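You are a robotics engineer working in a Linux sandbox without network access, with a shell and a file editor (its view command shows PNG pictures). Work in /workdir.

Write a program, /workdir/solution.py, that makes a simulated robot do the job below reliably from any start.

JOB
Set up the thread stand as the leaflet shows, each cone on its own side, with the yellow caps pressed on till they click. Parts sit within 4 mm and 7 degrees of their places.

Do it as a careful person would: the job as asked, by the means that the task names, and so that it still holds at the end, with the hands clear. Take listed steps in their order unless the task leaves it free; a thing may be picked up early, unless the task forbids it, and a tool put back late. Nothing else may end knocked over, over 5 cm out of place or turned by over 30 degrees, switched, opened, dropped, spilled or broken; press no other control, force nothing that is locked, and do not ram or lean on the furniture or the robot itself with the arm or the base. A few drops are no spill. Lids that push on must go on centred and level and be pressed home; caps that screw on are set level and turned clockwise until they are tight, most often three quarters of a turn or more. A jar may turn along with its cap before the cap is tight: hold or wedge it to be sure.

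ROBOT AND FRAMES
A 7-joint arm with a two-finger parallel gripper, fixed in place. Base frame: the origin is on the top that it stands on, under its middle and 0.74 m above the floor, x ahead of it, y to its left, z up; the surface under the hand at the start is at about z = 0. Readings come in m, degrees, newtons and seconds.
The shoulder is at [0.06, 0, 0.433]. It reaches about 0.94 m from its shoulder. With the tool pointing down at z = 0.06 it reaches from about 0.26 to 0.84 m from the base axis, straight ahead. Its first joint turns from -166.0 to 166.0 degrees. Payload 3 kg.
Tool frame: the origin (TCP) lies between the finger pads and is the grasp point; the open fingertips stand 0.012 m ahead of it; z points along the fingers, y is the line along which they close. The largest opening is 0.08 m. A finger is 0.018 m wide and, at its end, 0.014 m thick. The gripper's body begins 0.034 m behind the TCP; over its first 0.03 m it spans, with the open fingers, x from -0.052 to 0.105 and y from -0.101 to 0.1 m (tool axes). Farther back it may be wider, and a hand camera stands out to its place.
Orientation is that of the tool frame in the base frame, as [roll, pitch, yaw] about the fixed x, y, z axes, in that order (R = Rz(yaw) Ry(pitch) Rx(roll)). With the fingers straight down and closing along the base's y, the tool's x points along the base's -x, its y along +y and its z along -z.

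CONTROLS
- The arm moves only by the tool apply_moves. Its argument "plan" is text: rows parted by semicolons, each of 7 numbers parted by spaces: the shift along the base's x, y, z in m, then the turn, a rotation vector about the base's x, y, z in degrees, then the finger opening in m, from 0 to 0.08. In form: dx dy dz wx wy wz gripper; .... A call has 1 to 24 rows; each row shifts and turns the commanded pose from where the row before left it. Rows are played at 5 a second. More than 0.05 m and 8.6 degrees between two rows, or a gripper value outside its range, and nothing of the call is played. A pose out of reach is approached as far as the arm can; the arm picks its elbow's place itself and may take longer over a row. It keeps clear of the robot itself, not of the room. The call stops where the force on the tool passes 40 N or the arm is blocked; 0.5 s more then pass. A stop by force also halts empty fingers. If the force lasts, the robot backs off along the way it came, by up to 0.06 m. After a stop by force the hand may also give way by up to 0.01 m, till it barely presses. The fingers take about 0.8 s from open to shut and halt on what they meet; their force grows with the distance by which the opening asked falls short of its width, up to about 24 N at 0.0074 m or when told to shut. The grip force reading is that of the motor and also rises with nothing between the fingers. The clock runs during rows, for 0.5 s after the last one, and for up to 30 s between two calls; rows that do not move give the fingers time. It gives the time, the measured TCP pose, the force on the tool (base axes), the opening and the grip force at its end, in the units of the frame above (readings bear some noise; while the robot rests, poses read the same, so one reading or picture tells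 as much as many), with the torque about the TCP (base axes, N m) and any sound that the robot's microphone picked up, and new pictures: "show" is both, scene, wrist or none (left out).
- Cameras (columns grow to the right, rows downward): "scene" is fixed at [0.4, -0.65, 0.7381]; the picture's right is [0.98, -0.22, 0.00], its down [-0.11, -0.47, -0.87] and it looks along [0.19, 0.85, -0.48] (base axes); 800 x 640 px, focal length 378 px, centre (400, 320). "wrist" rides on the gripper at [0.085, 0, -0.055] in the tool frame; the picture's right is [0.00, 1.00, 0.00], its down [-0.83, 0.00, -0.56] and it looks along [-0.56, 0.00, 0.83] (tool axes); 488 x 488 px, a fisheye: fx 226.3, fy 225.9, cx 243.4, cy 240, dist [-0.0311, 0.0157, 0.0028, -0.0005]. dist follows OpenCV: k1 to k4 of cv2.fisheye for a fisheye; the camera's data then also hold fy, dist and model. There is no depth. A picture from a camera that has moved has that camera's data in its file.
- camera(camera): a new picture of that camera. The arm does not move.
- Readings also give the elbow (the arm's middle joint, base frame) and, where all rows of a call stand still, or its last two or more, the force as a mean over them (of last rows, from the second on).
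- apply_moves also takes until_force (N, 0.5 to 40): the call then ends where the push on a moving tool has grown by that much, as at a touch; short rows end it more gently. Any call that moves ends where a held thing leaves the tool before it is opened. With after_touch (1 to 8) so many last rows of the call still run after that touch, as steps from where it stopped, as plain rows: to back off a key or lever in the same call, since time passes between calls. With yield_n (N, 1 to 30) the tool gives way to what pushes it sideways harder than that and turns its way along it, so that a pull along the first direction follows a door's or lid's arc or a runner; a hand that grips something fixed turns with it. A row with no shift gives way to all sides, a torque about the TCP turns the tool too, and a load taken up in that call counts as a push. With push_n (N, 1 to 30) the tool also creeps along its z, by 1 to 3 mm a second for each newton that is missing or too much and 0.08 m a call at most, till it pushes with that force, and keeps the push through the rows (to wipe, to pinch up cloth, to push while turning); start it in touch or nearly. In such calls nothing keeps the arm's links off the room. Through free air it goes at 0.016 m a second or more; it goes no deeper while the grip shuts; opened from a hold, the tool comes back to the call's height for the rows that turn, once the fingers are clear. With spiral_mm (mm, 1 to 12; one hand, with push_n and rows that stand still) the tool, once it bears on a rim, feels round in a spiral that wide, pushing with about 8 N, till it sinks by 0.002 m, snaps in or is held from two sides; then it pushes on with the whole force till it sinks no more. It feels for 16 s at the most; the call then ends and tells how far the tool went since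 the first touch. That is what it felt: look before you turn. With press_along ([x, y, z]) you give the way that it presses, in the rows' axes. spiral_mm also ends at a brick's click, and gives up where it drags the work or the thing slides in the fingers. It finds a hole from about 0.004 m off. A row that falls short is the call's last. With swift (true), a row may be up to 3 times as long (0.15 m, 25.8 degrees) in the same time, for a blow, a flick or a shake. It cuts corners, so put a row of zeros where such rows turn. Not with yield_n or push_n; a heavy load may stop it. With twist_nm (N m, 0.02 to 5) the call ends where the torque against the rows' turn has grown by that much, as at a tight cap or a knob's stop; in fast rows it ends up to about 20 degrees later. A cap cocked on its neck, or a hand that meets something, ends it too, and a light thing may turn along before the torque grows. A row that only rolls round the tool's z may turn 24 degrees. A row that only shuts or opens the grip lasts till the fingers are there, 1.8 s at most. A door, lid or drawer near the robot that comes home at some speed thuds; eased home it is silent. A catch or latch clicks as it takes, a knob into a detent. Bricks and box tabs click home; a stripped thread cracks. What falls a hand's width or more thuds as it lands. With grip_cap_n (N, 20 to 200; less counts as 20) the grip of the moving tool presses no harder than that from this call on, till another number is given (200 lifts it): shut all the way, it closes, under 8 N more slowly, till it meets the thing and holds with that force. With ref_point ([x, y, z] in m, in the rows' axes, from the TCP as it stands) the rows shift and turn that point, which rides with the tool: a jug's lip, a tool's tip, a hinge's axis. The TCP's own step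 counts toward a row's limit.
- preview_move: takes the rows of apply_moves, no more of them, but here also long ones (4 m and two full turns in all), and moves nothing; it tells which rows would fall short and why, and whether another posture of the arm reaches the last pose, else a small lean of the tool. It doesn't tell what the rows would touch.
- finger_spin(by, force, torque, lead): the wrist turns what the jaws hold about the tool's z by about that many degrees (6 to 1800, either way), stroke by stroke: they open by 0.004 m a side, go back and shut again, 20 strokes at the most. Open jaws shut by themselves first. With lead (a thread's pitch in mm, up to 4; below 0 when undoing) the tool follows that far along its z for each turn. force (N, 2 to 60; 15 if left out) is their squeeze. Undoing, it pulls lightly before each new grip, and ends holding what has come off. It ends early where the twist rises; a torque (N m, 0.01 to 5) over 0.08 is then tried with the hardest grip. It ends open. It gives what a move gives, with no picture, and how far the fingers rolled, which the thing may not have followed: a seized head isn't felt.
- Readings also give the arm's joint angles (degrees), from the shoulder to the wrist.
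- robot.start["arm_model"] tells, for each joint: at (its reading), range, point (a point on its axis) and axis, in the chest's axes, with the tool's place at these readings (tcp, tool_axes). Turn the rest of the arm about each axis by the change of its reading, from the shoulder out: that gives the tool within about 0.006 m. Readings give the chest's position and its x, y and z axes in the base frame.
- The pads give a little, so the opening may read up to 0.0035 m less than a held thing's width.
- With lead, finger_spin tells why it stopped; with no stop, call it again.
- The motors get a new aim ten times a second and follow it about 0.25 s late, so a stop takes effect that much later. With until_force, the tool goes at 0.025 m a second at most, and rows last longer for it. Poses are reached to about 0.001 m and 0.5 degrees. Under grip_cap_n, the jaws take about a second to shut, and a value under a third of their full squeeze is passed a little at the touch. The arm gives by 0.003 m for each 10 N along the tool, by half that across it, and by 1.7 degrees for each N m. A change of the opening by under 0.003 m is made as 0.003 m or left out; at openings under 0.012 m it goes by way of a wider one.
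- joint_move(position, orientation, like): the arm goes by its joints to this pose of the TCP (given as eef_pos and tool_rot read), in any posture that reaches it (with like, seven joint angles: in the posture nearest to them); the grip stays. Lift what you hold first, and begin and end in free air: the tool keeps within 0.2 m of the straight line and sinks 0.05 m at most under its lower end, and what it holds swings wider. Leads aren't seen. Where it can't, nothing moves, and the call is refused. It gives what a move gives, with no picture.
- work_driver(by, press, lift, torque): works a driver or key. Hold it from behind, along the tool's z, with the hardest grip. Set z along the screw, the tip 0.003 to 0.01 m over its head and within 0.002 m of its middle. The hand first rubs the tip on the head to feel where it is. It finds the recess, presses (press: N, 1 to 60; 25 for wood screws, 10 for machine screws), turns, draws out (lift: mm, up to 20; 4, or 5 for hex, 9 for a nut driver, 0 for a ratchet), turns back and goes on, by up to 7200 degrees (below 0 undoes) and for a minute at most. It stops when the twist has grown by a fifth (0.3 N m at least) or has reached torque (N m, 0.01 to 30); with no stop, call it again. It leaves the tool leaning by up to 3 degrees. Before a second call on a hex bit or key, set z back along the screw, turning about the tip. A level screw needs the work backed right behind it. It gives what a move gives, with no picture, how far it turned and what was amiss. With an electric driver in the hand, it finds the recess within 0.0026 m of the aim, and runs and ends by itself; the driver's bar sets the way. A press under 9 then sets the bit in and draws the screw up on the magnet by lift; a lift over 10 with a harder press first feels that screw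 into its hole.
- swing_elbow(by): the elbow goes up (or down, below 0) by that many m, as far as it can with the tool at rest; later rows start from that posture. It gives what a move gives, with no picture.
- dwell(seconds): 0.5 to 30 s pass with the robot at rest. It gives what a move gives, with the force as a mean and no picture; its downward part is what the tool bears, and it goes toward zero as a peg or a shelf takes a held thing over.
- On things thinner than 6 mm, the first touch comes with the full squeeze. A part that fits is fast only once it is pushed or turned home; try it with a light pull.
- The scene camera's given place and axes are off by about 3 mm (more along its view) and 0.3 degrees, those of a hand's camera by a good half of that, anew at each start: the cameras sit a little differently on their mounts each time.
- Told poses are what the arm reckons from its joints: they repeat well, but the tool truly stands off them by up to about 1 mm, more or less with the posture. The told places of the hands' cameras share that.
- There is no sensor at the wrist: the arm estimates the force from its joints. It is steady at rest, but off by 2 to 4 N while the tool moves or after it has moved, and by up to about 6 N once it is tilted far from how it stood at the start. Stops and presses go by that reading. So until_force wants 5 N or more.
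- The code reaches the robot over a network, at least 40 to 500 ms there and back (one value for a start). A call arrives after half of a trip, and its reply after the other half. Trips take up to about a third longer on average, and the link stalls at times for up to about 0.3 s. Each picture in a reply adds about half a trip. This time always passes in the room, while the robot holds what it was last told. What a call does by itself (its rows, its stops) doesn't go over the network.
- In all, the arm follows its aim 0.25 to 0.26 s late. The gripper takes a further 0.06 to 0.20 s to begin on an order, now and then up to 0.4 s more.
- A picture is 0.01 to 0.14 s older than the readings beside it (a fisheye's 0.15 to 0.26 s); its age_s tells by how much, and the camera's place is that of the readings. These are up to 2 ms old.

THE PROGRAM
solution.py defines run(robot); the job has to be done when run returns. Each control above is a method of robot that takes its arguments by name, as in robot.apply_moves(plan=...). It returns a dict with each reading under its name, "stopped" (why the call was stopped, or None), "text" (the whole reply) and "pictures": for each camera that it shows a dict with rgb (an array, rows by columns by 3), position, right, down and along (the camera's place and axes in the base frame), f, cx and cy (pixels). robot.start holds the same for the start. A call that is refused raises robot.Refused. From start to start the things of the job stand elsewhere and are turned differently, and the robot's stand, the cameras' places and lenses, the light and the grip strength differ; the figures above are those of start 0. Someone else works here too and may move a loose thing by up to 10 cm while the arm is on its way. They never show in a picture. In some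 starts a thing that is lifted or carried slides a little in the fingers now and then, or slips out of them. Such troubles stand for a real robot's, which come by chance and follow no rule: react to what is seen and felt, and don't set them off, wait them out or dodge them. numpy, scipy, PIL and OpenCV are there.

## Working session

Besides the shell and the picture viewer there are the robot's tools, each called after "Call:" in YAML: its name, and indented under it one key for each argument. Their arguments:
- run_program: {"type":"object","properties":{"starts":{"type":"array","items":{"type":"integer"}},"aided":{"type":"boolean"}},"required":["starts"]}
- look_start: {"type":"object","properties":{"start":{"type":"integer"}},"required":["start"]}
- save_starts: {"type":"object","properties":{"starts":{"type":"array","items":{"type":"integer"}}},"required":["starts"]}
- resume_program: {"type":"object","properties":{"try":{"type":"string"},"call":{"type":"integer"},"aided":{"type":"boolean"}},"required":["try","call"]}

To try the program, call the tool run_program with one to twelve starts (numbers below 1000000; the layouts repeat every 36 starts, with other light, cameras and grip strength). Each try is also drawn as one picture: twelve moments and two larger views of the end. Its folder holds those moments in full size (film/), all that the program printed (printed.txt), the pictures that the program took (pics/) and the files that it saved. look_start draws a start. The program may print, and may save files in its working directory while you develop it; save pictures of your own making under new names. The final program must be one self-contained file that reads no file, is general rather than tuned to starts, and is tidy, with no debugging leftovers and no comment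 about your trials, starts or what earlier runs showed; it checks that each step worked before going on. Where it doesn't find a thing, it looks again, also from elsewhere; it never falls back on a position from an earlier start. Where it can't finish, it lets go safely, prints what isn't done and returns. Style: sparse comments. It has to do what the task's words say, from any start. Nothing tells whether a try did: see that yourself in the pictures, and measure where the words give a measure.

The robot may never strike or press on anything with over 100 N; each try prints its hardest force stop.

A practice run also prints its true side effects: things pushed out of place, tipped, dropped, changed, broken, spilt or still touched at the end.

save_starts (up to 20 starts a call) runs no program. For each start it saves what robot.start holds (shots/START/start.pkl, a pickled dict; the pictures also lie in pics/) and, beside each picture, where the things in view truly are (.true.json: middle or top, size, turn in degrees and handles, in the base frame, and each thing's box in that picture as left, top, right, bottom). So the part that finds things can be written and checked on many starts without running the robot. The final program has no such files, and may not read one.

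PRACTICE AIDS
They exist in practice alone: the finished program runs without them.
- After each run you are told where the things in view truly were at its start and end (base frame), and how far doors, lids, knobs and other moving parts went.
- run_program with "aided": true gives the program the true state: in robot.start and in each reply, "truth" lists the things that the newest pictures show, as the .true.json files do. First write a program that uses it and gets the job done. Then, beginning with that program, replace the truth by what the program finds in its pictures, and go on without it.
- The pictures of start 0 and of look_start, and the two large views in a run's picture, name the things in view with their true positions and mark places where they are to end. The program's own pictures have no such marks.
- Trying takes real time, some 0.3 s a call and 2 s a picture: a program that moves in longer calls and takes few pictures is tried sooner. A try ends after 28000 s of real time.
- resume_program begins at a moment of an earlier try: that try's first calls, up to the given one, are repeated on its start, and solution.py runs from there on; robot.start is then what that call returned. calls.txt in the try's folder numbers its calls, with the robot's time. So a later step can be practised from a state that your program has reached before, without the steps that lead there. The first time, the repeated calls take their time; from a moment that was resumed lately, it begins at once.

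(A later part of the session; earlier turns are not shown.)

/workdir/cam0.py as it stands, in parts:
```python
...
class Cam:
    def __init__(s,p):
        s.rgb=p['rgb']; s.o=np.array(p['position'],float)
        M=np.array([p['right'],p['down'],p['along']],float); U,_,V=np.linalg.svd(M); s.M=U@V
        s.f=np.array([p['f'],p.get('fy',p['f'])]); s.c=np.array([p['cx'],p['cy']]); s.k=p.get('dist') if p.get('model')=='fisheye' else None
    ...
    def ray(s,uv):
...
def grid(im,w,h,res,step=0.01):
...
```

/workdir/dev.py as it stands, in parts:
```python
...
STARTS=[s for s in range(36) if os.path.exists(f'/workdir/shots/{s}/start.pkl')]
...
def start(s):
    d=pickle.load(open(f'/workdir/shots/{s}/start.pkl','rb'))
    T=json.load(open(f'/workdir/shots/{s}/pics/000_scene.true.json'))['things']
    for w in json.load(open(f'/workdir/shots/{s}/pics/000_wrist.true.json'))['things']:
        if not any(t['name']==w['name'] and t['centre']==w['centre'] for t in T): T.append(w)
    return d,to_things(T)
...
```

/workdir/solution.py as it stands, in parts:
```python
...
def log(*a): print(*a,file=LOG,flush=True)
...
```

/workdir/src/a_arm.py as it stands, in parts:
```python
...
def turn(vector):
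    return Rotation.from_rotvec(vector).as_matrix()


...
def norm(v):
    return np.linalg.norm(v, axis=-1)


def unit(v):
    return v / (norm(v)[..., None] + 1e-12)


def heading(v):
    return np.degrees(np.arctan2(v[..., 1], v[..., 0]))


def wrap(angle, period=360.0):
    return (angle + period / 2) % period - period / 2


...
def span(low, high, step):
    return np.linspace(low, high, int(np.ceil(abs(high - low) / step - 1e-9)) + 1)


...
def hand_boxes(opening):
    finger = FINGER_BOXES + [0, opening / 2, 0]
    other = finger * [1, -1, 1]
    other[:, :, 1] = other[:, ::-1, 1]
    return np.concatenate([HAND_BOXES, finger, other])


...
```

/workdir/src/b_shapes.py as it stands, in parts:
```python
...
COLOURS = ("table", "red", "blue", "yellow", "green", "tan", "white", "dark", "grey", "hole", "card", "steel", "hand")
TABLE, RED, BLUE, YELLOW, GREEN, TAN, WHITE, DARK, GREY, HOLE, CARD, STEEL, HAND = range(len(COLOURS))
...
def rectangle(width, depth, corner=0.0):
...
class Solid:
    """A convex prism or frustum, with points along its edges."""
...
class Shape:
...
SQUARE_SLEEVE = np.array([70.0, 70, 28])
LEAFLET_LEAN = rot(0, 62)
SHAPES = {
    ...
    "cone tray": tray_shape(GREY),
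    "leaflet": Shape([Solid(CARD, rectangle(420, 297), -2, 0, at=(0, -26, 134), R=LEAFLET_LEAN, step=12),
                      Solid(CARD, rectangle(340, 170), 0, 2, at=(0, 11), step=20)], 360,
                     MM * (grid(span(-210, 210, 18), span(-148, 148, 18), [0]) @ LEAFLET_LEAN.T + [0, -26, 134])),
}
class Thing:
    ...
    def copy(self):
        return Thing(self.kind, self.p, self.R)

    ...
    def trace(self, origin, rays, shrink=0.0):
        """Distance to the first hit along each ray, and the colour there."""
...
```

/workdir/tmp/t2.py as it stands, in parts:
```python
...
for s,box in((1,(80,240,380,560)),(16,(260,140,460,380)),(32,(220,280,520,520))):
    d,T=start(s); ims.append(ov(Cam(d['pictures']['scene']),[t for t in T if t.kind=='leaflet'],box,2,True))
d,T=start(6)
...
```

View /workdir/tmp/a.png

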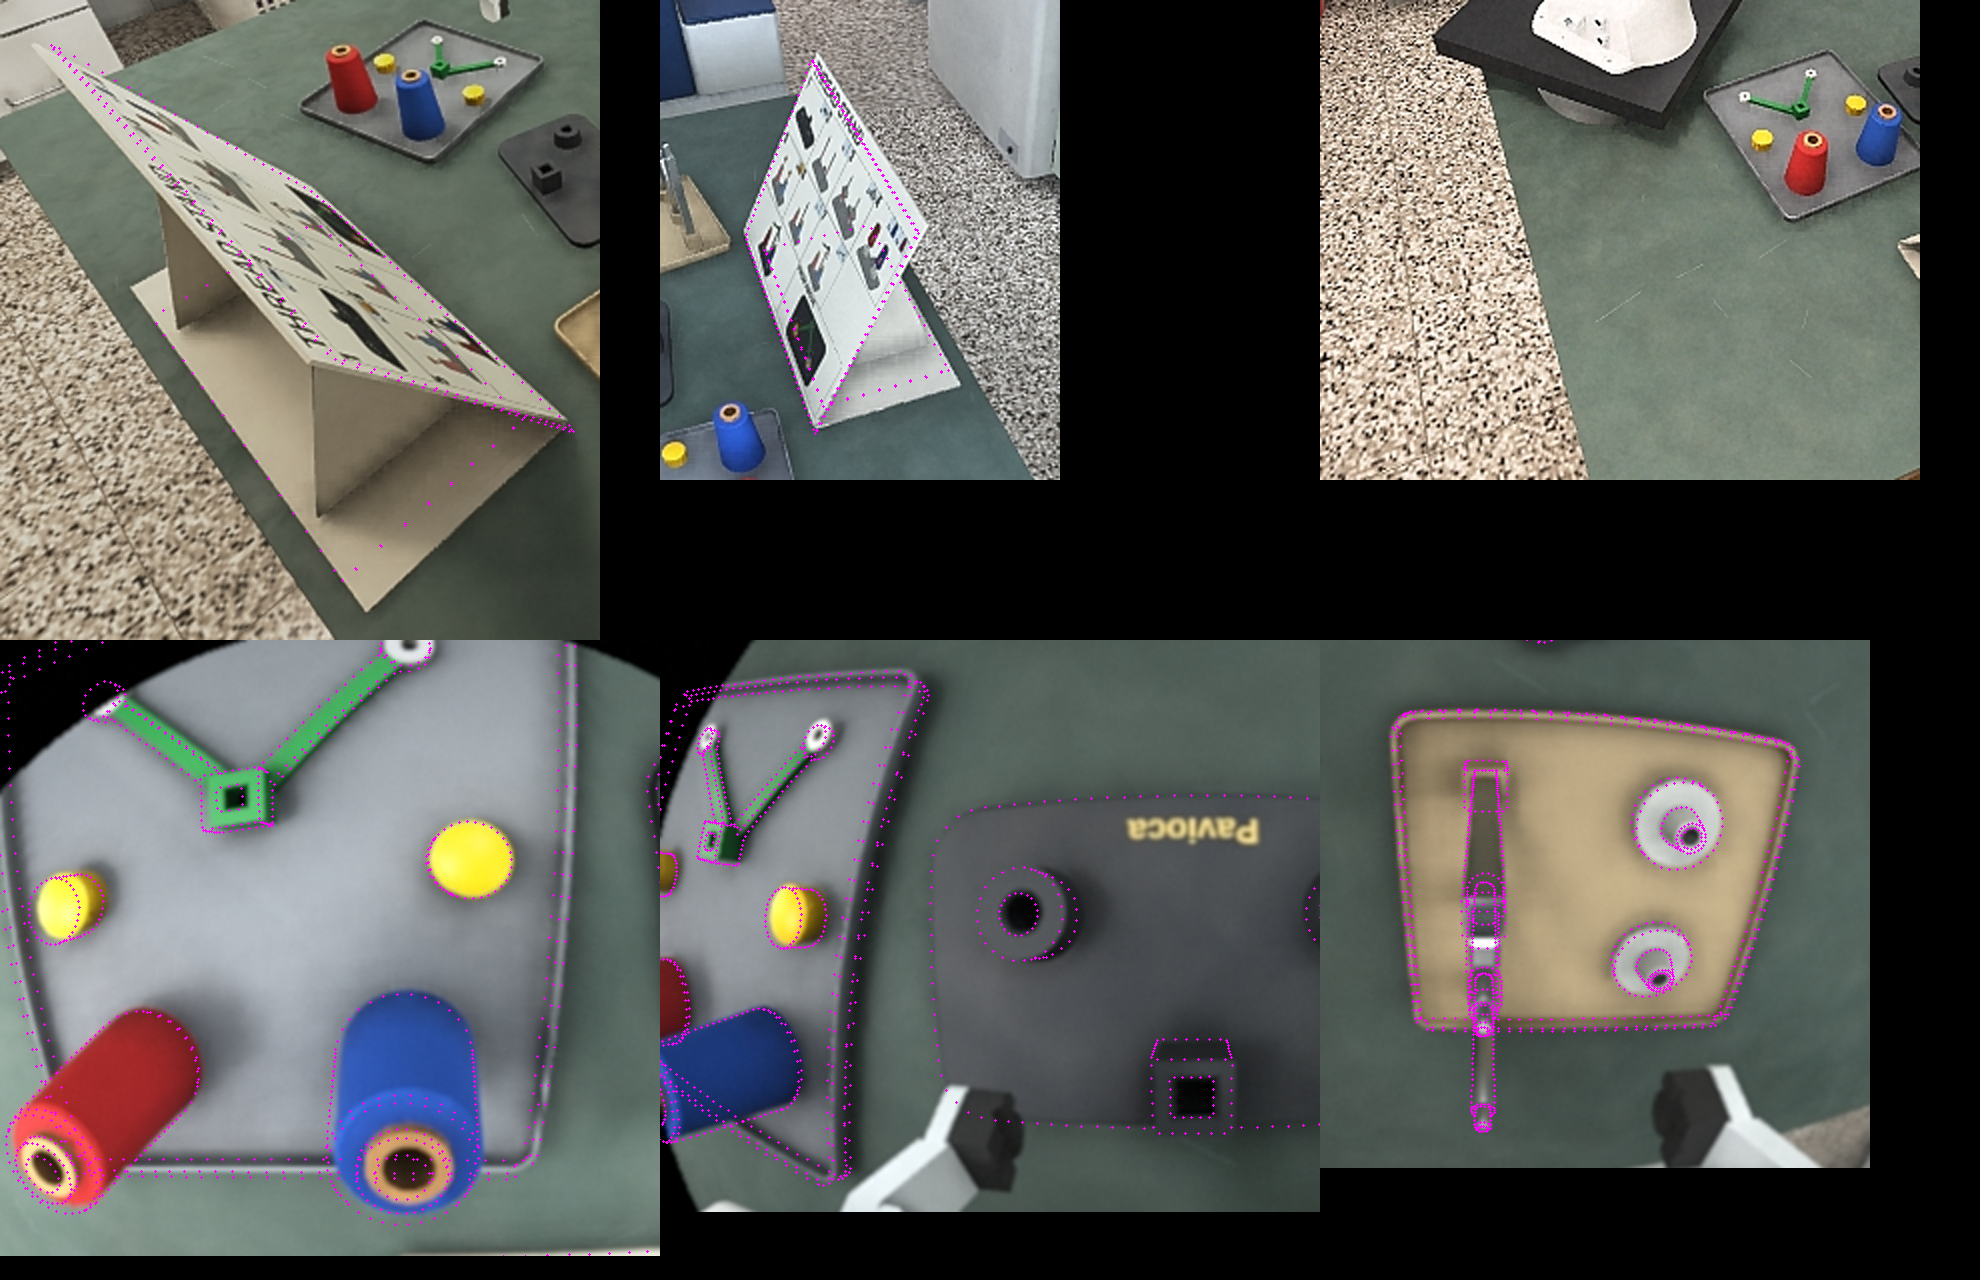

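```bash
cd /workdir; python3 - <<'E'
import re
s=open('src/b_shapes.py').read()
s=s.replace('rot(0, 62)','rot(0, 60)').replace('rectangle(420, 297), -2, 0, at=(0, -26, 134)','rectangle(420, 300), -2, 0, at=(0, -20, 134)').replace('rectangle(340, 170), 0, 2, at=(0, 11)','rectangle(420, 190), 0, 2, at=(0, 1)').replace('[0, -26, 134]','[0, -20, 134]')
open('src/b_shapes.py','w').write(s)
E
cat > tmp/t3.py <<'E'
exec(open('dev.py').read())
from cam0 import Cam
import matplotlib; matplotlib.use('Agg'); import matplotlib.pyplot as plt
uv=grid(np.arange(0,488,2.),np.arange(0,488,2.)).reshape(244,244,2).transpose(1,0,2)
data={c:[] for c in range(13)}
for s in STARTS:
    d,T=start(s); c=Cam(d['pictures']['wrist']); rays=c.ray(uv).reshape(-1,3)
    depth=np.where(rays[:,2]<0,-c.o[2]/rays[:,2],9); col=np.zeros(len(rays),int); P=c.o+rays*depth[:,None]
    f=[t for t in T if t.kind=='foot'][0]; col[norm(P-f.p)>.17]=-1
    for t in T:
        a,b=t.trace(c.o,rays); m=a<depth; depth[m]=a[m]; col[m]=b[m]
    col=col.reshape(244,244); col[(uv[...,1]>285)|(norm(uv-[243,240])>235)]=-1
    rgb=c.rgb[::2,::2].astype(float); hand=np.median(c.rgb[420:470,190:300].reshape(-1,3),0)
    L={}
    for k in range(12):
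        m=cv2.erode((col==k).astype(np.uint8),np.ones((2,2) if k in(GREEN,YELLOW,HOLE,STEEL) else (3,3)))>0
        if m.sum()>3: L[k]=rgb[m]
    if 0 not in L or len(L[0])<200: continue
    ref=np.median(L[0],0); print(s,'table',ref,'hand',hand,np.round(np.log(ref/ref[1])-np.log(hand/hand[1]),3)[[0,2]],end=' | ' if s%2 else '\n')
    for k,v in L.items(): data[k].append(np.log((v[np.random.randint(len(v),size=60)]+8)/(ref+8)))
fig,ax=plt.subplots(1,3,figsize=(20,7))
cs=['teal','red','blue','gold','lime','peru','cyan','black','grey','purple','olive','pink']
for k in range(12):
    if not data[k]: continue
    v=np.vstack(data[k]); u,w,l=v[:,0]-v[:,1],v[:,2]-v[:,1],v[:,1]
    for a,x,y in((ax[0],u,w),(ax[1],u,w),(ax[2],u,l)): a.plot(x,y,'.',ms=2,color=cs[k])
    print('\n',COLOURS[k],[np.round(np.percentile(x,[5,50,95]),2).tolist() for x in(u,w,l)],end='')
ax[1].axis([-.2,.5,-.4,.3]);ax[2].axis([-.2,.5,-2,1.3]);plt.tight_layout();plt.savefig('tmp/a.png',dpi=80)
E
python3 tmp/t3.py
python3 - <<'E'
import glob,cv2,numpy as np
for f in sorted(glob.glob('/workdir/runs/006_start17/pics/*wrist.png'))[::3]: print(np.median(cv2.imread(f)[420:470,190:300].reshape(-1,3),0),end=' ')
E
```

```text
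[216. 222. 223.] [161. 172. 175.] [147. 160. 167.] [149. 159. 162.] [255. 255. 255.] [180. 190. 194.] [191. 203. 208.] [167. 179. 183.] [188. 199. 204.] [218. 223. 223.] [202. 214. 218.] Traceback (most recent call last):
  File "/workdir/tmp/t3.py", line 3, in <module>
    import matplotlib; matplotlib.use('Agg'); import matplotlib.pyplot as plt
    ^^^^^^^^^^^^^^^^^
ModuleNotFoundError: No module named 'matplotlib'
```

View /workdir/tmp/a.png

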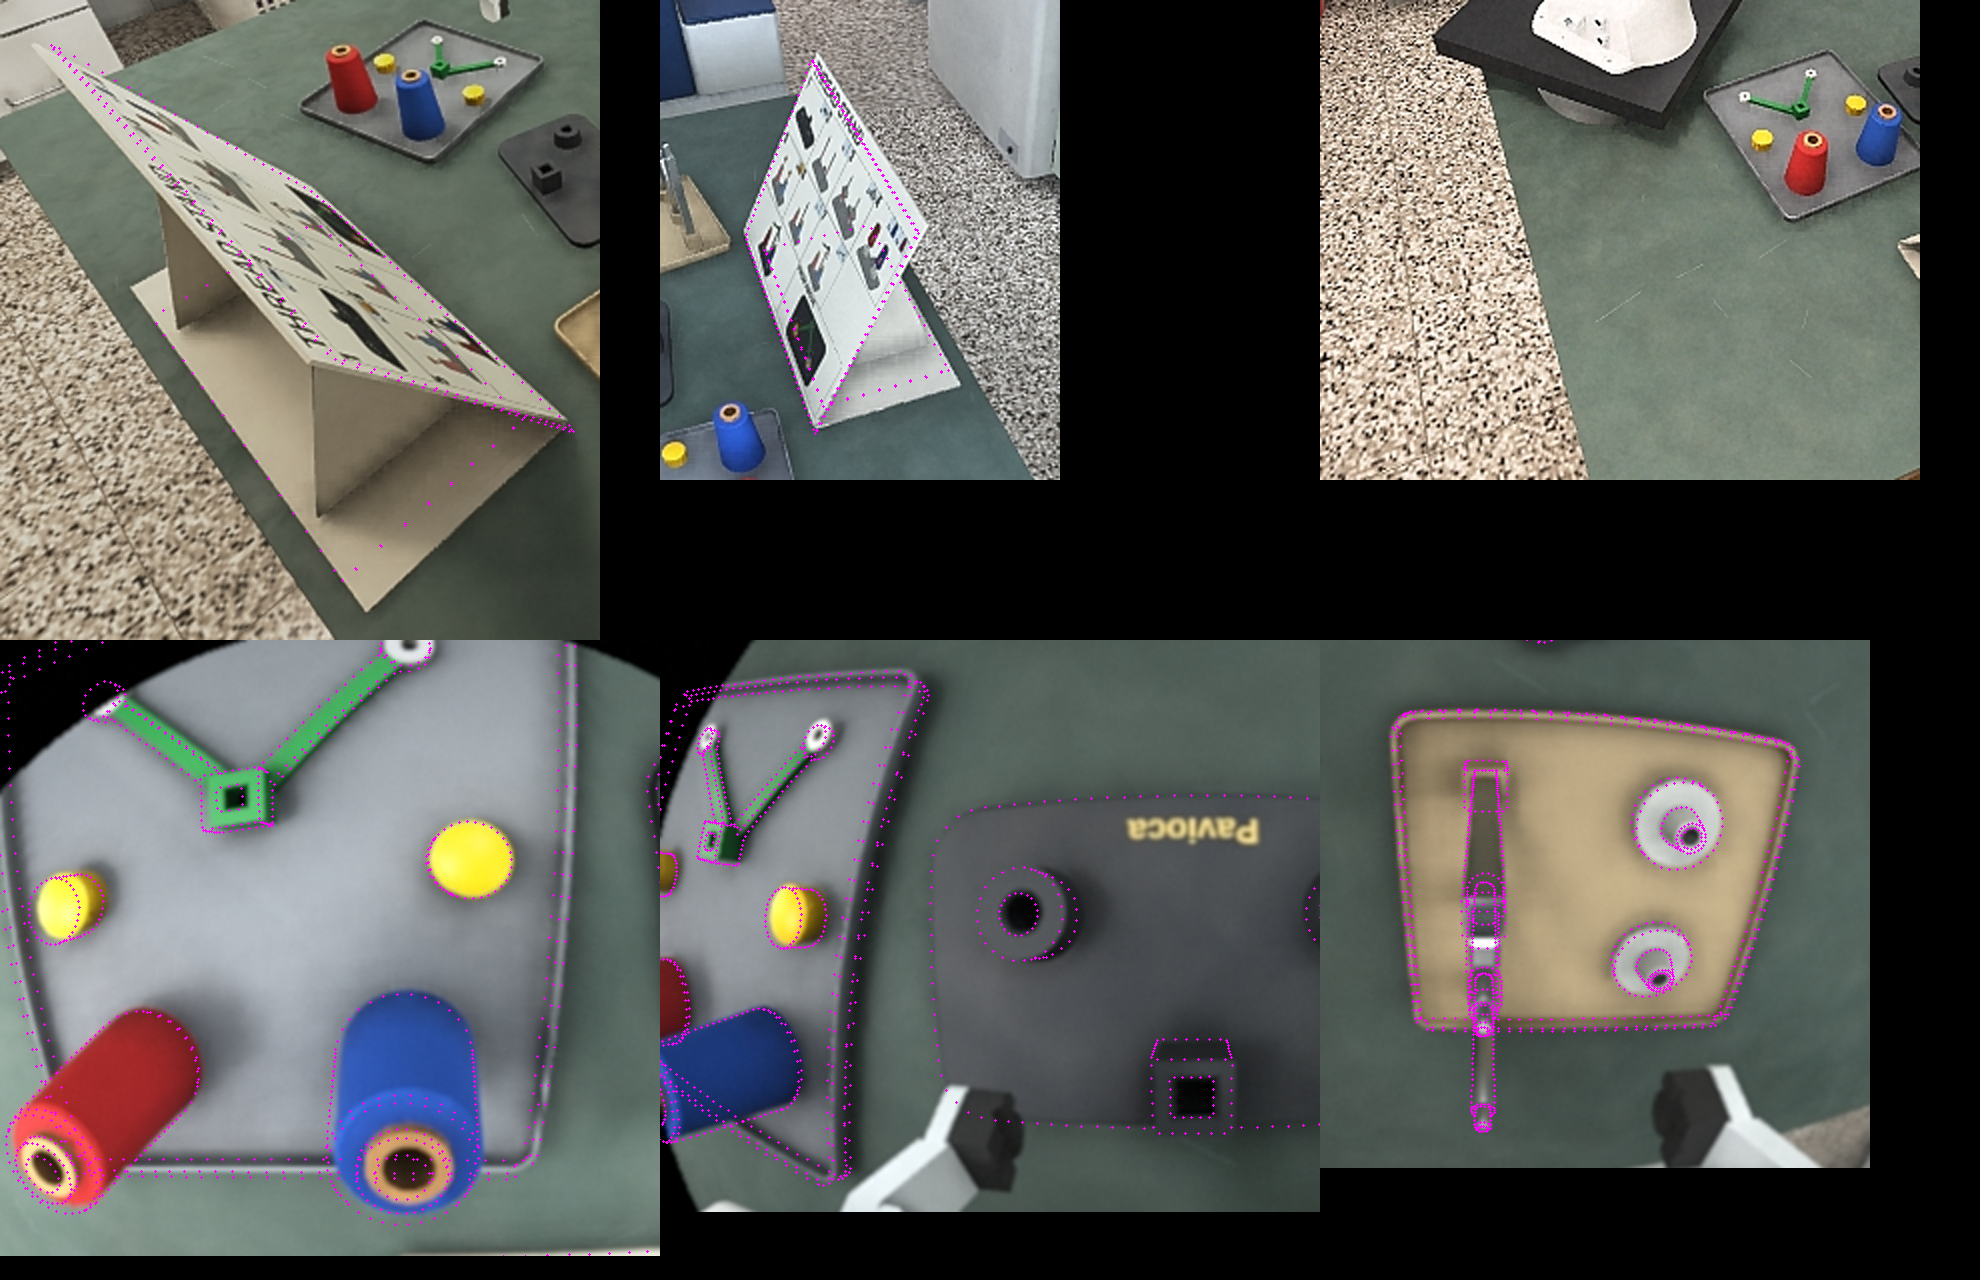

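```bash
cd /workdir; python3 - <<'E'
s=open('tmp/t3.py').read()
s='\n'.join(l for l in s.split('\n') if 'plt' not in l and 'ax[' not in l)
s=s.replace("print(s,'table',ref,'hand',hand,np.round(np.log(ref/ref[1])-np.log(hand/hand[1]),3)[[0,2]],end=' | ' if s%2 else '\\n')","refs.append([ref[1],*np.log(ref/ref[1])[[0,2]],*(np.log(ref/ref[1])-np.log(hand/hand[1]))[[0,2]]])").replace("data={","refs=[];data={")
s+="\nprint();print(np.round(np.percentile(refs,[0,10,50,90,100],axis=0),3))"
open('tmp/t3.py','w').write(s)
E
python3 tmp/t3.py
```

```text
 table [[-0.02, 0.0, 0.03], [-0.02, 0.0, 0.02], [-0.21, 0.0, 0.1]]
 red [[1.2, 1.35, 1.45], [0.02, 0.07, 0.12], [-1.28, -1.05, -0.44]]
 blue [[-0.47, -0.38, -0.25], [0.67, 0.74, 0.79], [-0.89, -0.53, -0.02]]
 yellow [[0.13, 0.23, 0.37], [-1.54, -0.98, -0.14], [-0.25, 0.63, 0.93]]
 green [[-0.81, -0.36, -0.02], [-0.56, -0.3, -0.01], [-0.6, 0.35, 0.59]]
 tan [[0.19, 0.24, 0.47], [-0.3, -0.16, -0.13], [-0.14, 0.41, 0.57]]
 white [[0.11, 0.13, 0.15], [-0.0, 0.04, 0.08], [0.21, 0.57, 0.8]]
 dark [[0.07, 0.1, 0.13], [0.05, 0.09, 0.12], [-0.81, -0.28, -0.08]]
 grey [[0.08, 0.11, 0.13], [0.08, 0.1, 0.12], [-0.24, 0.28, 0.43]]
 hole [[-0.02, 0.12, 0.57], [-0.59, 0.05, 0.17], [-2.21, -0.98, 0.52]]
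 card [[0.09, 0.15, 0.2], [-0.08, -0.0, 0.07], [-0.81, 0.55, 0.82]]
 steel [[0.08, 0.21, 0.27], [-0.2, -0.12, 0.04], [-0.36, 0.02, 0.45]]
[[ 5.60e+01 -3.10e-01 -1.56e-01 -1.75e-01 -9.20e-02]
 [ 7.06e+01 -1.92e-01 -1.36e-01 -1.67e-01 -8.50e-02]
 [ 1.16e+02 -1.51e-01 -7.30e-02 -1.44e-01 -6.60e-02]
 [ 1.40e+02 -1.17e-01 -1.10e-02 -1.29e-01 -2.30e-02]
 [ 1.46e+02 -7.90e-02  4.30e-02 -1.15e-01 -9.00e-03]]
```

```bash
cd /workdir; cat > src/c_vision.py <<'E'


# ---------------------------------------------------------------- pictures

INF = 9.0
# Bounds on log(R/G), log(B/G) and log brightness against the table top, and their softness.
COLOUR_BOUNDS = {
    TABLE: ((-0.08, 0.055), (-0.08, 0.055), (-INF, INF), 0.03),
    RED: ((0.62, INF), (-0.3, INF), (-INF, INF), 0.2),
    BLUE: ((-INF, 0.05), (0.33, INF), (-INF, INF), 0.15),
    YELLOW: ((0.0, 0.65), (-INF, -0.48), (-0.9, INF), 0.15),
    GREEN: ((-INF, -0.11), (-INF, -0.05), (-INF, INF), 0.08),
    TAN: ((0.15, 0.7), (-0.7, -0.07), (-0.7, INF), 0.06),
    WHITE: ((0.06, 0.2), (-0.04, 0.14), (0.0, INF), 0.05),
    DARK: ((0.05, 0.2), (0.035, 0.2), (-1.5, 0.05), 0.04),
    GREY: ((0.05, 0.19), (0.045, 0.2), (-0.3, 0.7), 0.04),
    HOLE: ((-INF, INF), (-INF, INF), (-INF, -0.7), 0.3),
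    CARD: ((0.07, 0.24), (-0.1, 0.09), (0.05, INF), 0.05),
}
TABLE_AGAINST_HAND = np.exp([-0.144, 0, -0.066])


def sample(image, uv):
    flat = uv.reshape(-1, 2).astype(np.float32)
    count = len(flat)
    flat = np.pad(flat, ((0, 256 - count % 256), (0, 0))).reshape(-1, 256, 2)
    values = cv2.remap(image, flat, None, cv2.INTER_LINEAR, borderMode=cv2.BORDER_REPLICATE)
    return values.reshape((-1,) + image.shape[2:])[:count].reshape(uv.shape[:-1] + image.shape[2:])


def table_colour(rgb, guess):
    """The table top's colour in a wrist picture; it serves as the white balance."""
    if guess is None:
        guess = np.median(rgb[420:470, 190:300].reshape(-1, 3), 0) * TABLE_AGAINST_HAND
        guess *= 110 / guess[1]
    pixels = rgb[10:300:2, 60:430:2].reshape(-1, 3)
    pixels = pixels[(pixels[:, 1] > 25) & (pixels[:, 1] < 200)]
    for reach in (0.07, 0.05, 0.04):
        ratio = np.log((pixels + 8) / (guess + 8))
        alike = norm(ratio[:, [0, 2]] - ratio[:, 1:2]) < reach
        if alike.sum() > 1200:
            guess = np.median(pixels[alike], 0)
    return guess


class Mount:
    """The wrist camera's error on its mount, in the tool's axes."""

    def __init__(self):
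        self.error = np.zeros(6)


class View:
    """A wrist picture with its camera's model."""

    def __init__(self, picture, p, R, opening, mount, balance):
        self.tool_p, self.tool_R, self.mount = p, R, mount
        self.told_origin = np.array(picture["position"], float)
        u, _, v = np.linalg.svd(np.array([picture["right"], picture["down"], picture["along"]], float))
        self.told_axes = u @ v
        self.f = np.array([picture["f"], picture["fy"]])
        self.c = np.array([picture["cx"], picture["cy"]])
        self.k = np.append(np.array(picture["dist"])[::-1], 1)
        self.rgb = cv2.GaussianBlur(picture["rgb"].astype(np.float32), (0, 0), 0.6)
        self.balance = table_colour(self.rgb, balance)
        ratio = np.log((self.rgb + 8) / (self.balance + 8).astype(np.float32))
        self.features = ratio[..., 0] - ratio[..., 1], ratio[..., 2] - ratio[..., 1], ratio[..., 1]
        self.members, self.tensor = {}, None
        self.hand = Thing("cap", p, R)
        self.hand.shape = Shape([Solid(HAND, rectangle(*(b - a)[:2]), a[2], b[2], at=(a + b)[:2] / 2, step=500)
                                 for a, b in hand_boxes(opening)[[0, 1, 6, 7, 8, 9]] / MM], 360)

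    @property
    def origin(self):
        return self.told_origin + self.tool_R @ self.mount.error[:3]

    @property
    def axes(self):
        return self.told_axes @ turn(self.tool_R @ self.mount.error[3:]).T

    def project(self, points):
        q = (points - self.origin) @ self.axes.T
        r = np.hypot(q[..., 0], q[..., 1]) + 1e-12
        angle = np.minimum(np.arctan2(r, q[..., 2]), 1.5)
        return q[..., :2] * (angle * np.polyval(self.k, angle ** 2) / r)[..., None] * self.f + self.c

    def rays(self, uv):
        m = (uv - self.c) / self.f
        r = norm(m) + 1e-12
        angle = r
        for _ in range(5):
            angle = r / np.polyval(self.k, angle ** 2)
        return np.concatenate([m * (np.sin(angle) / r)[..., None], np.cos(angle)[..., None]], -1) @ self.axes

    def on_level(self, uv, z):
        rays = self.rays(uv)
        return self.origin + rays * ((z - self.origin[2]) / np.minimum(rays[..., 2], -1e-3))[..., None]

    def shows(self, uv):
        return (norm(uv - self.c) < 240) & (uv.min(-1) > 4) & (uv[..., 0] < self.rgb.shape[1] - 5)

    def member(self, colour):
        """How well each pixel fits a colour, from 0 to 1."""
        if colour not in self.members:
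            *bounds, soft = COLOUR_BOUNDS[colour]
            self.members[colour] = np.prod([
                np.clip(np.minimum(f - low, high - f) / width + 0.5, 0, 1)
                for f, (low, high), width in zip(self.features, bounds, (soft, soft, 0.3))], 0)
        return self.members[colour]

    def edginess(self, uv, normal):
        """How clearly an edge runs through the pixels, across the normals."""
        if self.tensor is None:
            gx, gy = (cv2.Sobel(self.rgb, -1, i, 1 - i) / 8 for i in (1, 0))
            tensor = np.stack([(gx * gx).sum(2), (gx * gy).sum(2), (gy * gy).sum(2)], -1)
            self.tensor = cv2.GaussianBlur(tensor, (0, 0), 0.9)
        xx, xy, yy = np.moveaxis(sample(self.tensor, uv), -1, 0)
        across = xx * normal[..., 0] ** 2 + 2 * xy * normal[..., 0] * normal[..., 1] + yy * normal[..., 1] ** 2
        return np.maximum(across - 3 * (xx + yy - across), 0) / (xx + yy + 25)


class Outline:
    """The edges of a thing that a view should show, given what else is there."""

    def __init__(self, thing, view, others):
        edges, solids, owner = thing.shape.edges, thing.shape.solids, thing.shape.owner
        to_eye = (view.origin - thing.p) @ thing.R - edges[:, :3]
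        n1, n2 = edges[:, 6:9], edges[:, 9:12]
        front1, front2 = (n1 * to_eye).sum(1) > 0, (n2 * to_eye).sum(1) > 0
        is_mark = np.array([s.mark for s in solids])[owner]
        rim = np.where(is_mark, front2, front1 != front2)
        index = np.nonzero(rim | (front1 & front2 & ((n1 * n2).sum(1) < 0.7)))[0]
        total = edges[index, 12].sum()
        index = index[view.shows(view.project(thing.at(edges[index, :3])))]
        rays = unit(-to_eye[index]) @ thing.R.T
        distance = norm(to_eye[index])
        seen = thing.trace(view.origin, rays, 0.3 * MM)[0] > distance
        others = [t for t in others if t is not thing] + [view.hand]
        for other in others:
            seen &= other.trace(view.origin, rays, -1.2 * MM)[0] > distance
        index, rays, distance = index[seen], rays[seen], distance[seen]

        self.view, self.index, self.local = view, index, edges[index, :3]
        self.share = edges[index, 12].sum() / max(total, 1e-9)
        points, along = thing.at(self.local), edges[index, 3:6] @ thing.R.T
        outward = unit(np.cross(along, rays))
        facing = np.where(is_mark[index, None], n1[index], n1[index] + n2[index]) @ thing.R.T
        outward *= np.where((outward * facing).sum(1) < 0, -1, 1)[:, None]
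        uv = view.project(points)
        tangent = view.project(points + along * MM) - uv
        self.normal = unit(tangent)[:, ::-1] * [1, -1]
        self.normal *= np.where((self.normal * (view.project(points + outward * MM) - uv)).sum(1) < 0, -1, 1)[:, None]

        past = unit(points + outward * (1.5 * distance / view.f[0])[:, None] - view.origin)
        depth, beyond = np.full(len(index), np.inf), np.full(len(index), TABLE)
        for other in [thing] + others:
            d, colour = other.trace(view.origin, past)
            beyond, depth = np.where(d < depth, colour, beyond), np.minimum(d, depth)
        self.colour = np.array([s.colour for s in solids], int)[owner[index]]
        self.rim = rim[index] & (beyond != self.colour)
        self.weight = np.minimum(norm(tangent) * edges[index, 12] / MM / 2, 1.5) * np.where(self.rim, 1, 0.4)

    def contrast(self, uv, gap):
        """How well the colours on both sides of the edges fit; uv has the edges on its first axis."""
        normal = self.normal.reshape((len(uv),) + (1,) * (uv.ndim - 2) + (2,))
        inside, outside = np.ones(uv.shape[:-1]), np.zeros(uv.shape[:-1])
        for colour in np.unique(self.colour[self.colour != STEEL]):
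            mine = self.colour == colour
            inside[mine] = sample(self.view.member(colour), uv[mine] - gap * normal[mine])
            mine &= self.rim
            outside[mine] = sample(self.view.member(colour), uv[mine] + gap * normal[mine])
        return inside, outside

    def candidates(self, thing, reach):
        """Offsets along the normals at which the picture has edges, and their strengths."""
        uv = self.view.project(thing.at(self.local))
        steps = np.arange(-reach - 1, reach + 1.1, 0.5)
        line = uv[:, None] + steps[:, None] * self.normal[:, None]
        side = (self.normal[:, ::-1] * [0.7, -0.7])[:, None]
        profile = (sample(self.view.rgb, line + side) + sample(self.view.rgb, line - side)) / 2
        slope = norm(profile[:, 2:] - profile[:, :-2])
        before, here, after = slope[:, :-2], slope[:, 1:-1], slope[:, 2:]
        offsets = steps[2:-2] + 0.25 * (before - after) / np.minimum(before + after - 2 * here, -1e-6)
        floor = 3 + 0.03 * profile[:, 2:-2].mean(-1)
        inside, outside = self.contrast(line[:, 2:-2], 1.5)
        strength = here ** 2 / (here ** 2 + floor ** 2) * (0.2 + 0.8 * inside) * (1 - 0.8 * outside)
        strength *= np.sqrt(here / (cv2.dilate(here, np.ones((1, 11))) + 1e-6))
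        peak = (here >= before) & (here > after)
        return uv, np.where(peak, offsets, 0), strength * peak


# ---------------------------------------------------------------- fitting shapes to pictures

def spread(x=0.0, y=0.0, z=0.0, rx=0.0, ry=0.0, rz=0.0):
    """How far a pose may be off, in mm and degrees."""
    return np.r_[np.array([x, y, z]) * MM, np.radians([rx, ry, rz])]


def fit(thing, views, others, sigma, reach=4.0, axes=np.eye(3), pivot=None, mount_sigma=np.zeros(6), rounds=2):
    """Move the thing, and the camera on its mount, till its edges lie on those of the pictures."""
    pivot = thing.p.copy() if pivot is None else pivot
    scale = np.r_[sigma, mount_sigma, 0.4]
    total = np.zeros(13)
    for _ in range(rounds):
        rows, offsets, strengths, weights = [], [], [], []
        for view in views:
            outline = Outline(thing, view, others)
            if not len(outline.index):
                continue
            uv, offset, strength = outline.candidates(thing, np.ceil(reach * 1.5))
            points = thing.at(outline.local)
            g = np.stack([((view.project(points + 1e-4 * e) - uv) * outline.normal).sum(1) for e in np.eye(3)], 1) / 1e-4
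            rows.append(np.column_stack([
                g @ axes, np.cross(points - pivot, g) @ axes,
                -g @ view.tool_R, -np.cross(points - view.origin, g) @ view.tool_R, outline.rim]) * scale)
            offsets.append(offset)
            strengths.append(strength)
            weights.append(outline.weight)
        if not rows:
            return
        J, offsets, strengths, weights = (np.concatenate(v) for v in (rows, offsets, strengths, weights))
        total[12] = 0
        step = np.zeros(13)
        for width in np.r_[np.geomspace(reach, 0.7, 7), 0.7, 0.7]:
            odds = strengths * np.exp(-0.5 * ((offsets - (J @ step)[:, None]) / width) ** 2)
            mass = odds.sum(1)
            target = (odds * offsets).sum(1) / (mass + 1e-9)
            w = weights * mass / (mass + 0.3) / max(width, 1.0) ** 2
            step = np.linalg.solve(J.T @ (J * w[:, None]) + np.eye(13), J.T @ (w * target) - total)
        total += step
        step = step * scale
        swing = turn(axes @ step[3:6])
        thing.p = pivot + swing @ (thing.p - pivot) + axes @ step[:3]
        thing.R = swing @ thing.R
        pivot = pivot + axes @ step[:3]
        views[0].mount.error += step[6:12]
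        reach = max(reach / 2, 1.5)


def agreement(thing, views, others):
    """How well the pictures bear out the thing's pose (0 to 1), and how much of it they show."""
    score, weight, share = 0.0, 1e-9, 0.0
    for view in views:
        outline = Outline(thing, view, others)
        if outline.share > 0.1:
            uv, offsets, strengths = outline.candidates(thing, 2)
            edge = (strengths * np.exp(-0.5 * (offsets / 1.1) ** 2)).max(1)
            inside, outside = outline.contrast(uv, 2.0)
            edge = np.sqrt(edge * view.edginess(uv, outline.normal))
            colour = np.where(outline.colour == STEEL, edge, inside * (1 - outside))
            w = outline.weight * np.where(outline.rim, 1, 0.3)
            score += (w * (edge + colour) / 2).sum()
            weight += w.sum()
            share = max(share, outline.share)
    return score / weight, share


def sweep(thing, views, others, shifts, blur):
    """Rough agreement of the thing at each of the shifts."""
    score, weight = np.zeros(len(shifts)), np.full(len(shifts), 1e-9)
    for view in views:
        outline = Outline(thing, view, others)
        keep = np.nonzero(outline.rim)[0]
        if len(keep) < 8:
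            continue
        w = np.cumsum(outline.weight[keep])
        keep = keep[np.searchsorted(w, np.linspace(0.01, 0.99, 56) * w[-1])]
        outline.colour, outline.rim, outline.normal = outline.colour[keep], outline.rim[keep], outline.normal[keep]
        uv = view.project(thing.at(outline.local[keep])[:, None] + shifts)
        if thing.shape.colour == STEEL:
            value = view.edginess(uv, outline.normal[:, None])
        else:
            gap = max(1.5, 0.7 * blur * view.f[0] / norm(thing.middle - view.origin))
            inside, outside = outline.contrast(uv, gap)
            value = inside * (1 - outside)
        shown = view.shows(uv) * w[-1]
        score += (value * shown).sum(0)
        weight += shown.sum(0) + 3 * w[-1]
    return score / weight


def settle(thing, views, others, radius, step, yaws=(0,), keep=1):
    """The best poses of a thing that is slid and turned on its support, with their agreements."""
    offsets = span(-radius, radius, step)
    shifts = grid(offsets, offsets, [0])
    found = []
    for yaw in yaws:
        trial = Thing(thing.kind, thing.p, rot(2, yaw) @ thing.R)
        trial.p += thing.middle - trial.middle
        scores = sweep(trial, views, others, shifts, step)
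        trial.p += shifts[scores.argmax()]
        found.append((scores.max(), trial))
    results = []
    for _, trial in sorted(found, key=lambda f: -f[0])[:keep]:
        turns = 0 if trial.shape.symmetry == 0 and abs(trial.R[2, 2]) > 0.99 else 8
        pixels = max(step * v.f[0] / norm(trial.middle - v.origin) for v in views)
        fit(trial, views, others, spread(10, 10, rz=turns), np.clip(pixels, 2.5, 6), pivot=trial.middle, rounds=3)
        results.append((agreement(trial, views, others)[0], trial))
    return sorted(results, key=lambda f: -f[0])


def blobs(kind, view, others):
    """Places where a patch of the kind's colour and size shows that no known thing accounts for."""
    shape = SHAPES[kind]
    mask = cv2.GaussianBlur(view.member(shape.colour), (0, 0), 1.5 if shape.radius > 0.1 else 0.5) > 0.5
    if shape.colour in (GREEN, CARD):
        mask = cv2.morphologyEx(mask.astype(np.uint8), cv2.MORPH_CLOSE, np.ones((3, 3))) > 0
    uv = np.argwhere(mask)[:, ::-1].astype(float)
    level = shape.centre[2] + 0.002
    points = view.on_level(uv, level)
    free = view.shows(uv) & (norm(points - SHOULDER) < 1.15)
    free &= (points[:, 0] > 0.15) | (points[:, 1] > 0.22) | (points[:, 1] < -0.135)
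    rays = view.rays(uv)
    for other in [view.hand] + [t for t in others if t.shape.colour in (shape.colour, CARD)]:
        free &= np.isinf(other.trace(view.origin, rays, -4 * MM)[0])
    mask[mask] = free
    points = points[free]
    labels = cv2.connectedComponents(mask.astype(np.uint8))[1][mask]
    areas = (norm(points - view.origin) / view.f[0]) ** 2 / np.maximum(-rays[free, 2], 0.3)
    extent = np.sort(np.ptp(shape.corners, axis=0))
    expected = 0.0012 if kind == "guide" else extent[1] * extent[2]
    sizes = np.bincount(labels, areas, 1) / expected
    plausible = np.nonzero((sizes > 0.15) & (sizes < 4))[0]
    return [np.average(points[labels == i], 0, areas[labels == i])
            for i in sorted(plausible, key=lambda i: abs(np.log(sizes[i])))[:4]]
E
cat >> dev.py <<'E'
from scipy.spatial.transform import Rotation as Rot
def start_view(d,mount=None):
    return View(d['pictures']['wrist'],np.array(d['eef_pos']),Rot.from_euler('xyz',d['tool_rot'],degrees=True).as_matrix(),d['grip_width'],mount or Mount(),None)
def draw(view,things,others,box=(0,0,488,400),k=2,text=''):
    im=cv2.resize(np.clip(view.rgb[box[1]:box[3],box[0]:box[2],::-1],0,255).astype(np.uint8),None,fx=k,fy=k,interpolation=cv2.INTER_CUBIC)
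    for t in things:
        o=Outline(t,view,others)
        for u,r in zip((view.project(t.at(o.local))-box[:2]+.5)*k-.5,o.rim): cv2.circle(im,(int(round(u[0])),int(round(u[1]))),0 if k<2 else 1,(255,0,255) if r else (255,255,0),-1)
    cv2.putText(im,text,(3,14),0,.5,(0,0,255),1); return im
E
cat > tmp/t4.py <<'E'
exec(open('dev.py').read())
import collections
res=collections.defaultdict(list); tm=collections.defaultdict(float); false=collections.defaultdict(list)
for s in STARTS[::2]:
    d,T=start(s); v=start_view(d); known=[]
    for kind in ('leaflet','spindle tray','cone tray','foot','red cone','blue cone','holder','cap','guide'):
        t0=time.time(); sh=SHAPES[kind]; out=[]
        for b in blobs(kind,v,known):
            z=0 if sh.radius>.1 else .004
            t=Thing(kind,[0,0,z],np.eye(3)); t.p[:2]+=(b-t.middle)[:2]
            rad=max(.015,sh.radius*.45)
            out.append(settle(t,[v],known,rad,rad/5,np.arange(0,sh.symmetry or 1,10),keep=3)[0])
        tm[kind]+=time.time()-t0
        tr=[t for t in T if t.kind==kind]
        for t in tr:
            a,share=agreement(t,[v],T)
            m=[(sc,o) for sc,o in out if norm((o.p-t.p)[:2])<.02 and (not sh.symmetry or abs(wrap(heading(o.R[:,0])-heading(t.R[:,0]),sh.symmetry))<8)]
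            if share>.45: res[kind].append('%d:%s'%(s,'%.2f/%.0f'%(m[0][0],1000*norm((m[0][1].p-t.p)[:2])) if m else 'MISS(%.2f,%.1f)'%(a,share)))
            out=[o for o in out if o not in m]; known+=[o for _,o in m[:1]]
        false[kind]+=['%d:%.2f'%(s,sc) for sc,o in out if tr and sc>.25]
for k in res: print(k,round(tm[k]/18,2),' '.join(res[k]),'\n   FALSE',' '.join(false[k]))
E
python3 tmp/t4.py
```

```text
leaflet 0.27 0:0.72/3 6:0.81/4 8:MISS(0.41,0.6) 10:MISS(0.74,0.5) 12:MISS(0.48,0.5) 14:MISS(0.70,0.5) 16:0.87/6 20:0.96/1 24:MISS(0.52,0.6) 30:0.95/1 
   FALSE 6:0.75 8:0.41 8:0.73 10:0.57 12:0.52 14:0.26 14:0.45 20:0.73 22:0.84 24:0.66 24:0.37
cone tray 0.22 0:0.77/1 4:0.57/5 6:MISS(0.63,0.5) 10:MISS(0.71,0.7) 14:0.68/3 16:0.71/6 22:0.58/9 24:0.66/1 26:0.68/3 30:0.46/3 32:MISS(0.50,0.6) 
   FALSE 0:0.54 0:0.27 4:0.36 6:0.72 10:0.45 22:0.26 24:0.31 30:0.37 30:0.28 32:0.74 32:0.30 32:0.42
foot 0.4 0:0.79/3 2:0.77/1 4:0.74/2 6:0.73/1 8:0.61/3 10:0.66/4 12:0.54/1 14:0.61/5 16:0.68/3 18:0.79/4 20:0.64/4 22:0.76/1 24:0.60/2 26:0.80/3 28:0.73/2 30:0.66/3 32:0.68/2 35:0.68/5 
   FALSE 0:0.26 2:0.28 4:0.45 10:0.32 12:0.26 18:0.26 18:0.30 20:0.42 20:0.30 22:0.44 24:0.29 24:0.26 26:0.43 28:0.36 32:0.36 35:0.26 35:0.32
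red cone 0.03 0:0.89/2 2:0.70/5 4:0.69/6 8:0.42/4 10:0.93/2 12:0.54/4 14:0.93/2 18:0.73/5 20:0.62/4 22:0.58/2 24:0.92/2 26:0.85/3 28:0.82/6 30:0.74/2 32:0.78/6 
   FALSE 2:0.30 14:0.30 20:0.32 22:0.32
blue cone 0.02 0:0.91/2 2:0.64/4 4:0.72/4 6:0.71/2 8:0.60/5 10:0.81/2 12:0.63/3 14:0.79/3 16:0.72/4 18:0.66/5 20:0.65/3 22:0.80/1 24:0.79/2 26:0.82/3 28:0.80/5 30:0.73/2 32:0.74/3 
   FALSE 
cap 0.02 0:0.88/1 0:0.63/2 2:0.77/3 2:0.68/4 4:0.71/5 4:0.58/8 6:0.79/2 8:0.26/5 8:0.36/9 10:0.87/2 10:0.90/2 12:0.38/1 12:MISS(0.19,0.6) 14:0.91/4 14:0.97/3 16:0.84/4 18:0.81/5 18:0.81/6 20:0.52/4 20:0.46/4 22:0.59/1 22:0.49/15 24:0.89/2 24:0.96/1 26:0.90/4 26:0.86/5 28:0.80/4 28:0.80/6 30:0.85/1 30:0.69/1 32:0.80/2 32:0.73/6 
   FALSE 8:0.44 26:0.60 30:0.38 30:0.29 35:0.45
guide 0.25 0:0.73/1 2:0.52/4 4:0.51/5 6:0.62/3 8:0.51/4 10:0.65/3 12:MISS(0.17,0.7) 14:0.58/3 18:0.61/5 20:MISS(0.15,0.8) 22:0.44/1 24:0.54/0 26:0.65/4 28:0.63/5 30:0.53/2 32:0.60/5 
   FALSE 6:0.32 16:0.36 22:0.27 26:0.26 32:0.42
spindle tray 0.24 4:0.81/3 6:0.67/2 8:0.77/1 12:MISS(0.64,0.8) 16:0.82/4 20:0.81/5 28:0.80/2 30:0.80/0 32:0.67/5 35:0.77/4 
   FALSE 12:0.77 28:0.40 30:0.38
holder 0.1 4:0.61/1 4:0.72/1 6:0.58/4 6:0.67/3 8:0.71/3 8:0.72/2 10:0.61/19 10:0.52/15 12:0.78/2 12:0.75/2 14:0.53/7 14:0.53/4 16:0.73/6 16:0.66/5 18:0.58/4 18:0.57/2 20:0.79/5 20:0.90/5 22:0.76/1 24:0.48/3 24:0.53/2 26:0.59/4 28:0.60/3 28:0.72/2 30:0.69/1 30:0.72/2 32:0.56/6 32:0.59/4 35:0.60/7 35:0.69/6 
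   FALSE 0:0.77 8:0.28 8:0.38 26:0.26 30:0.29 32:0.41
```

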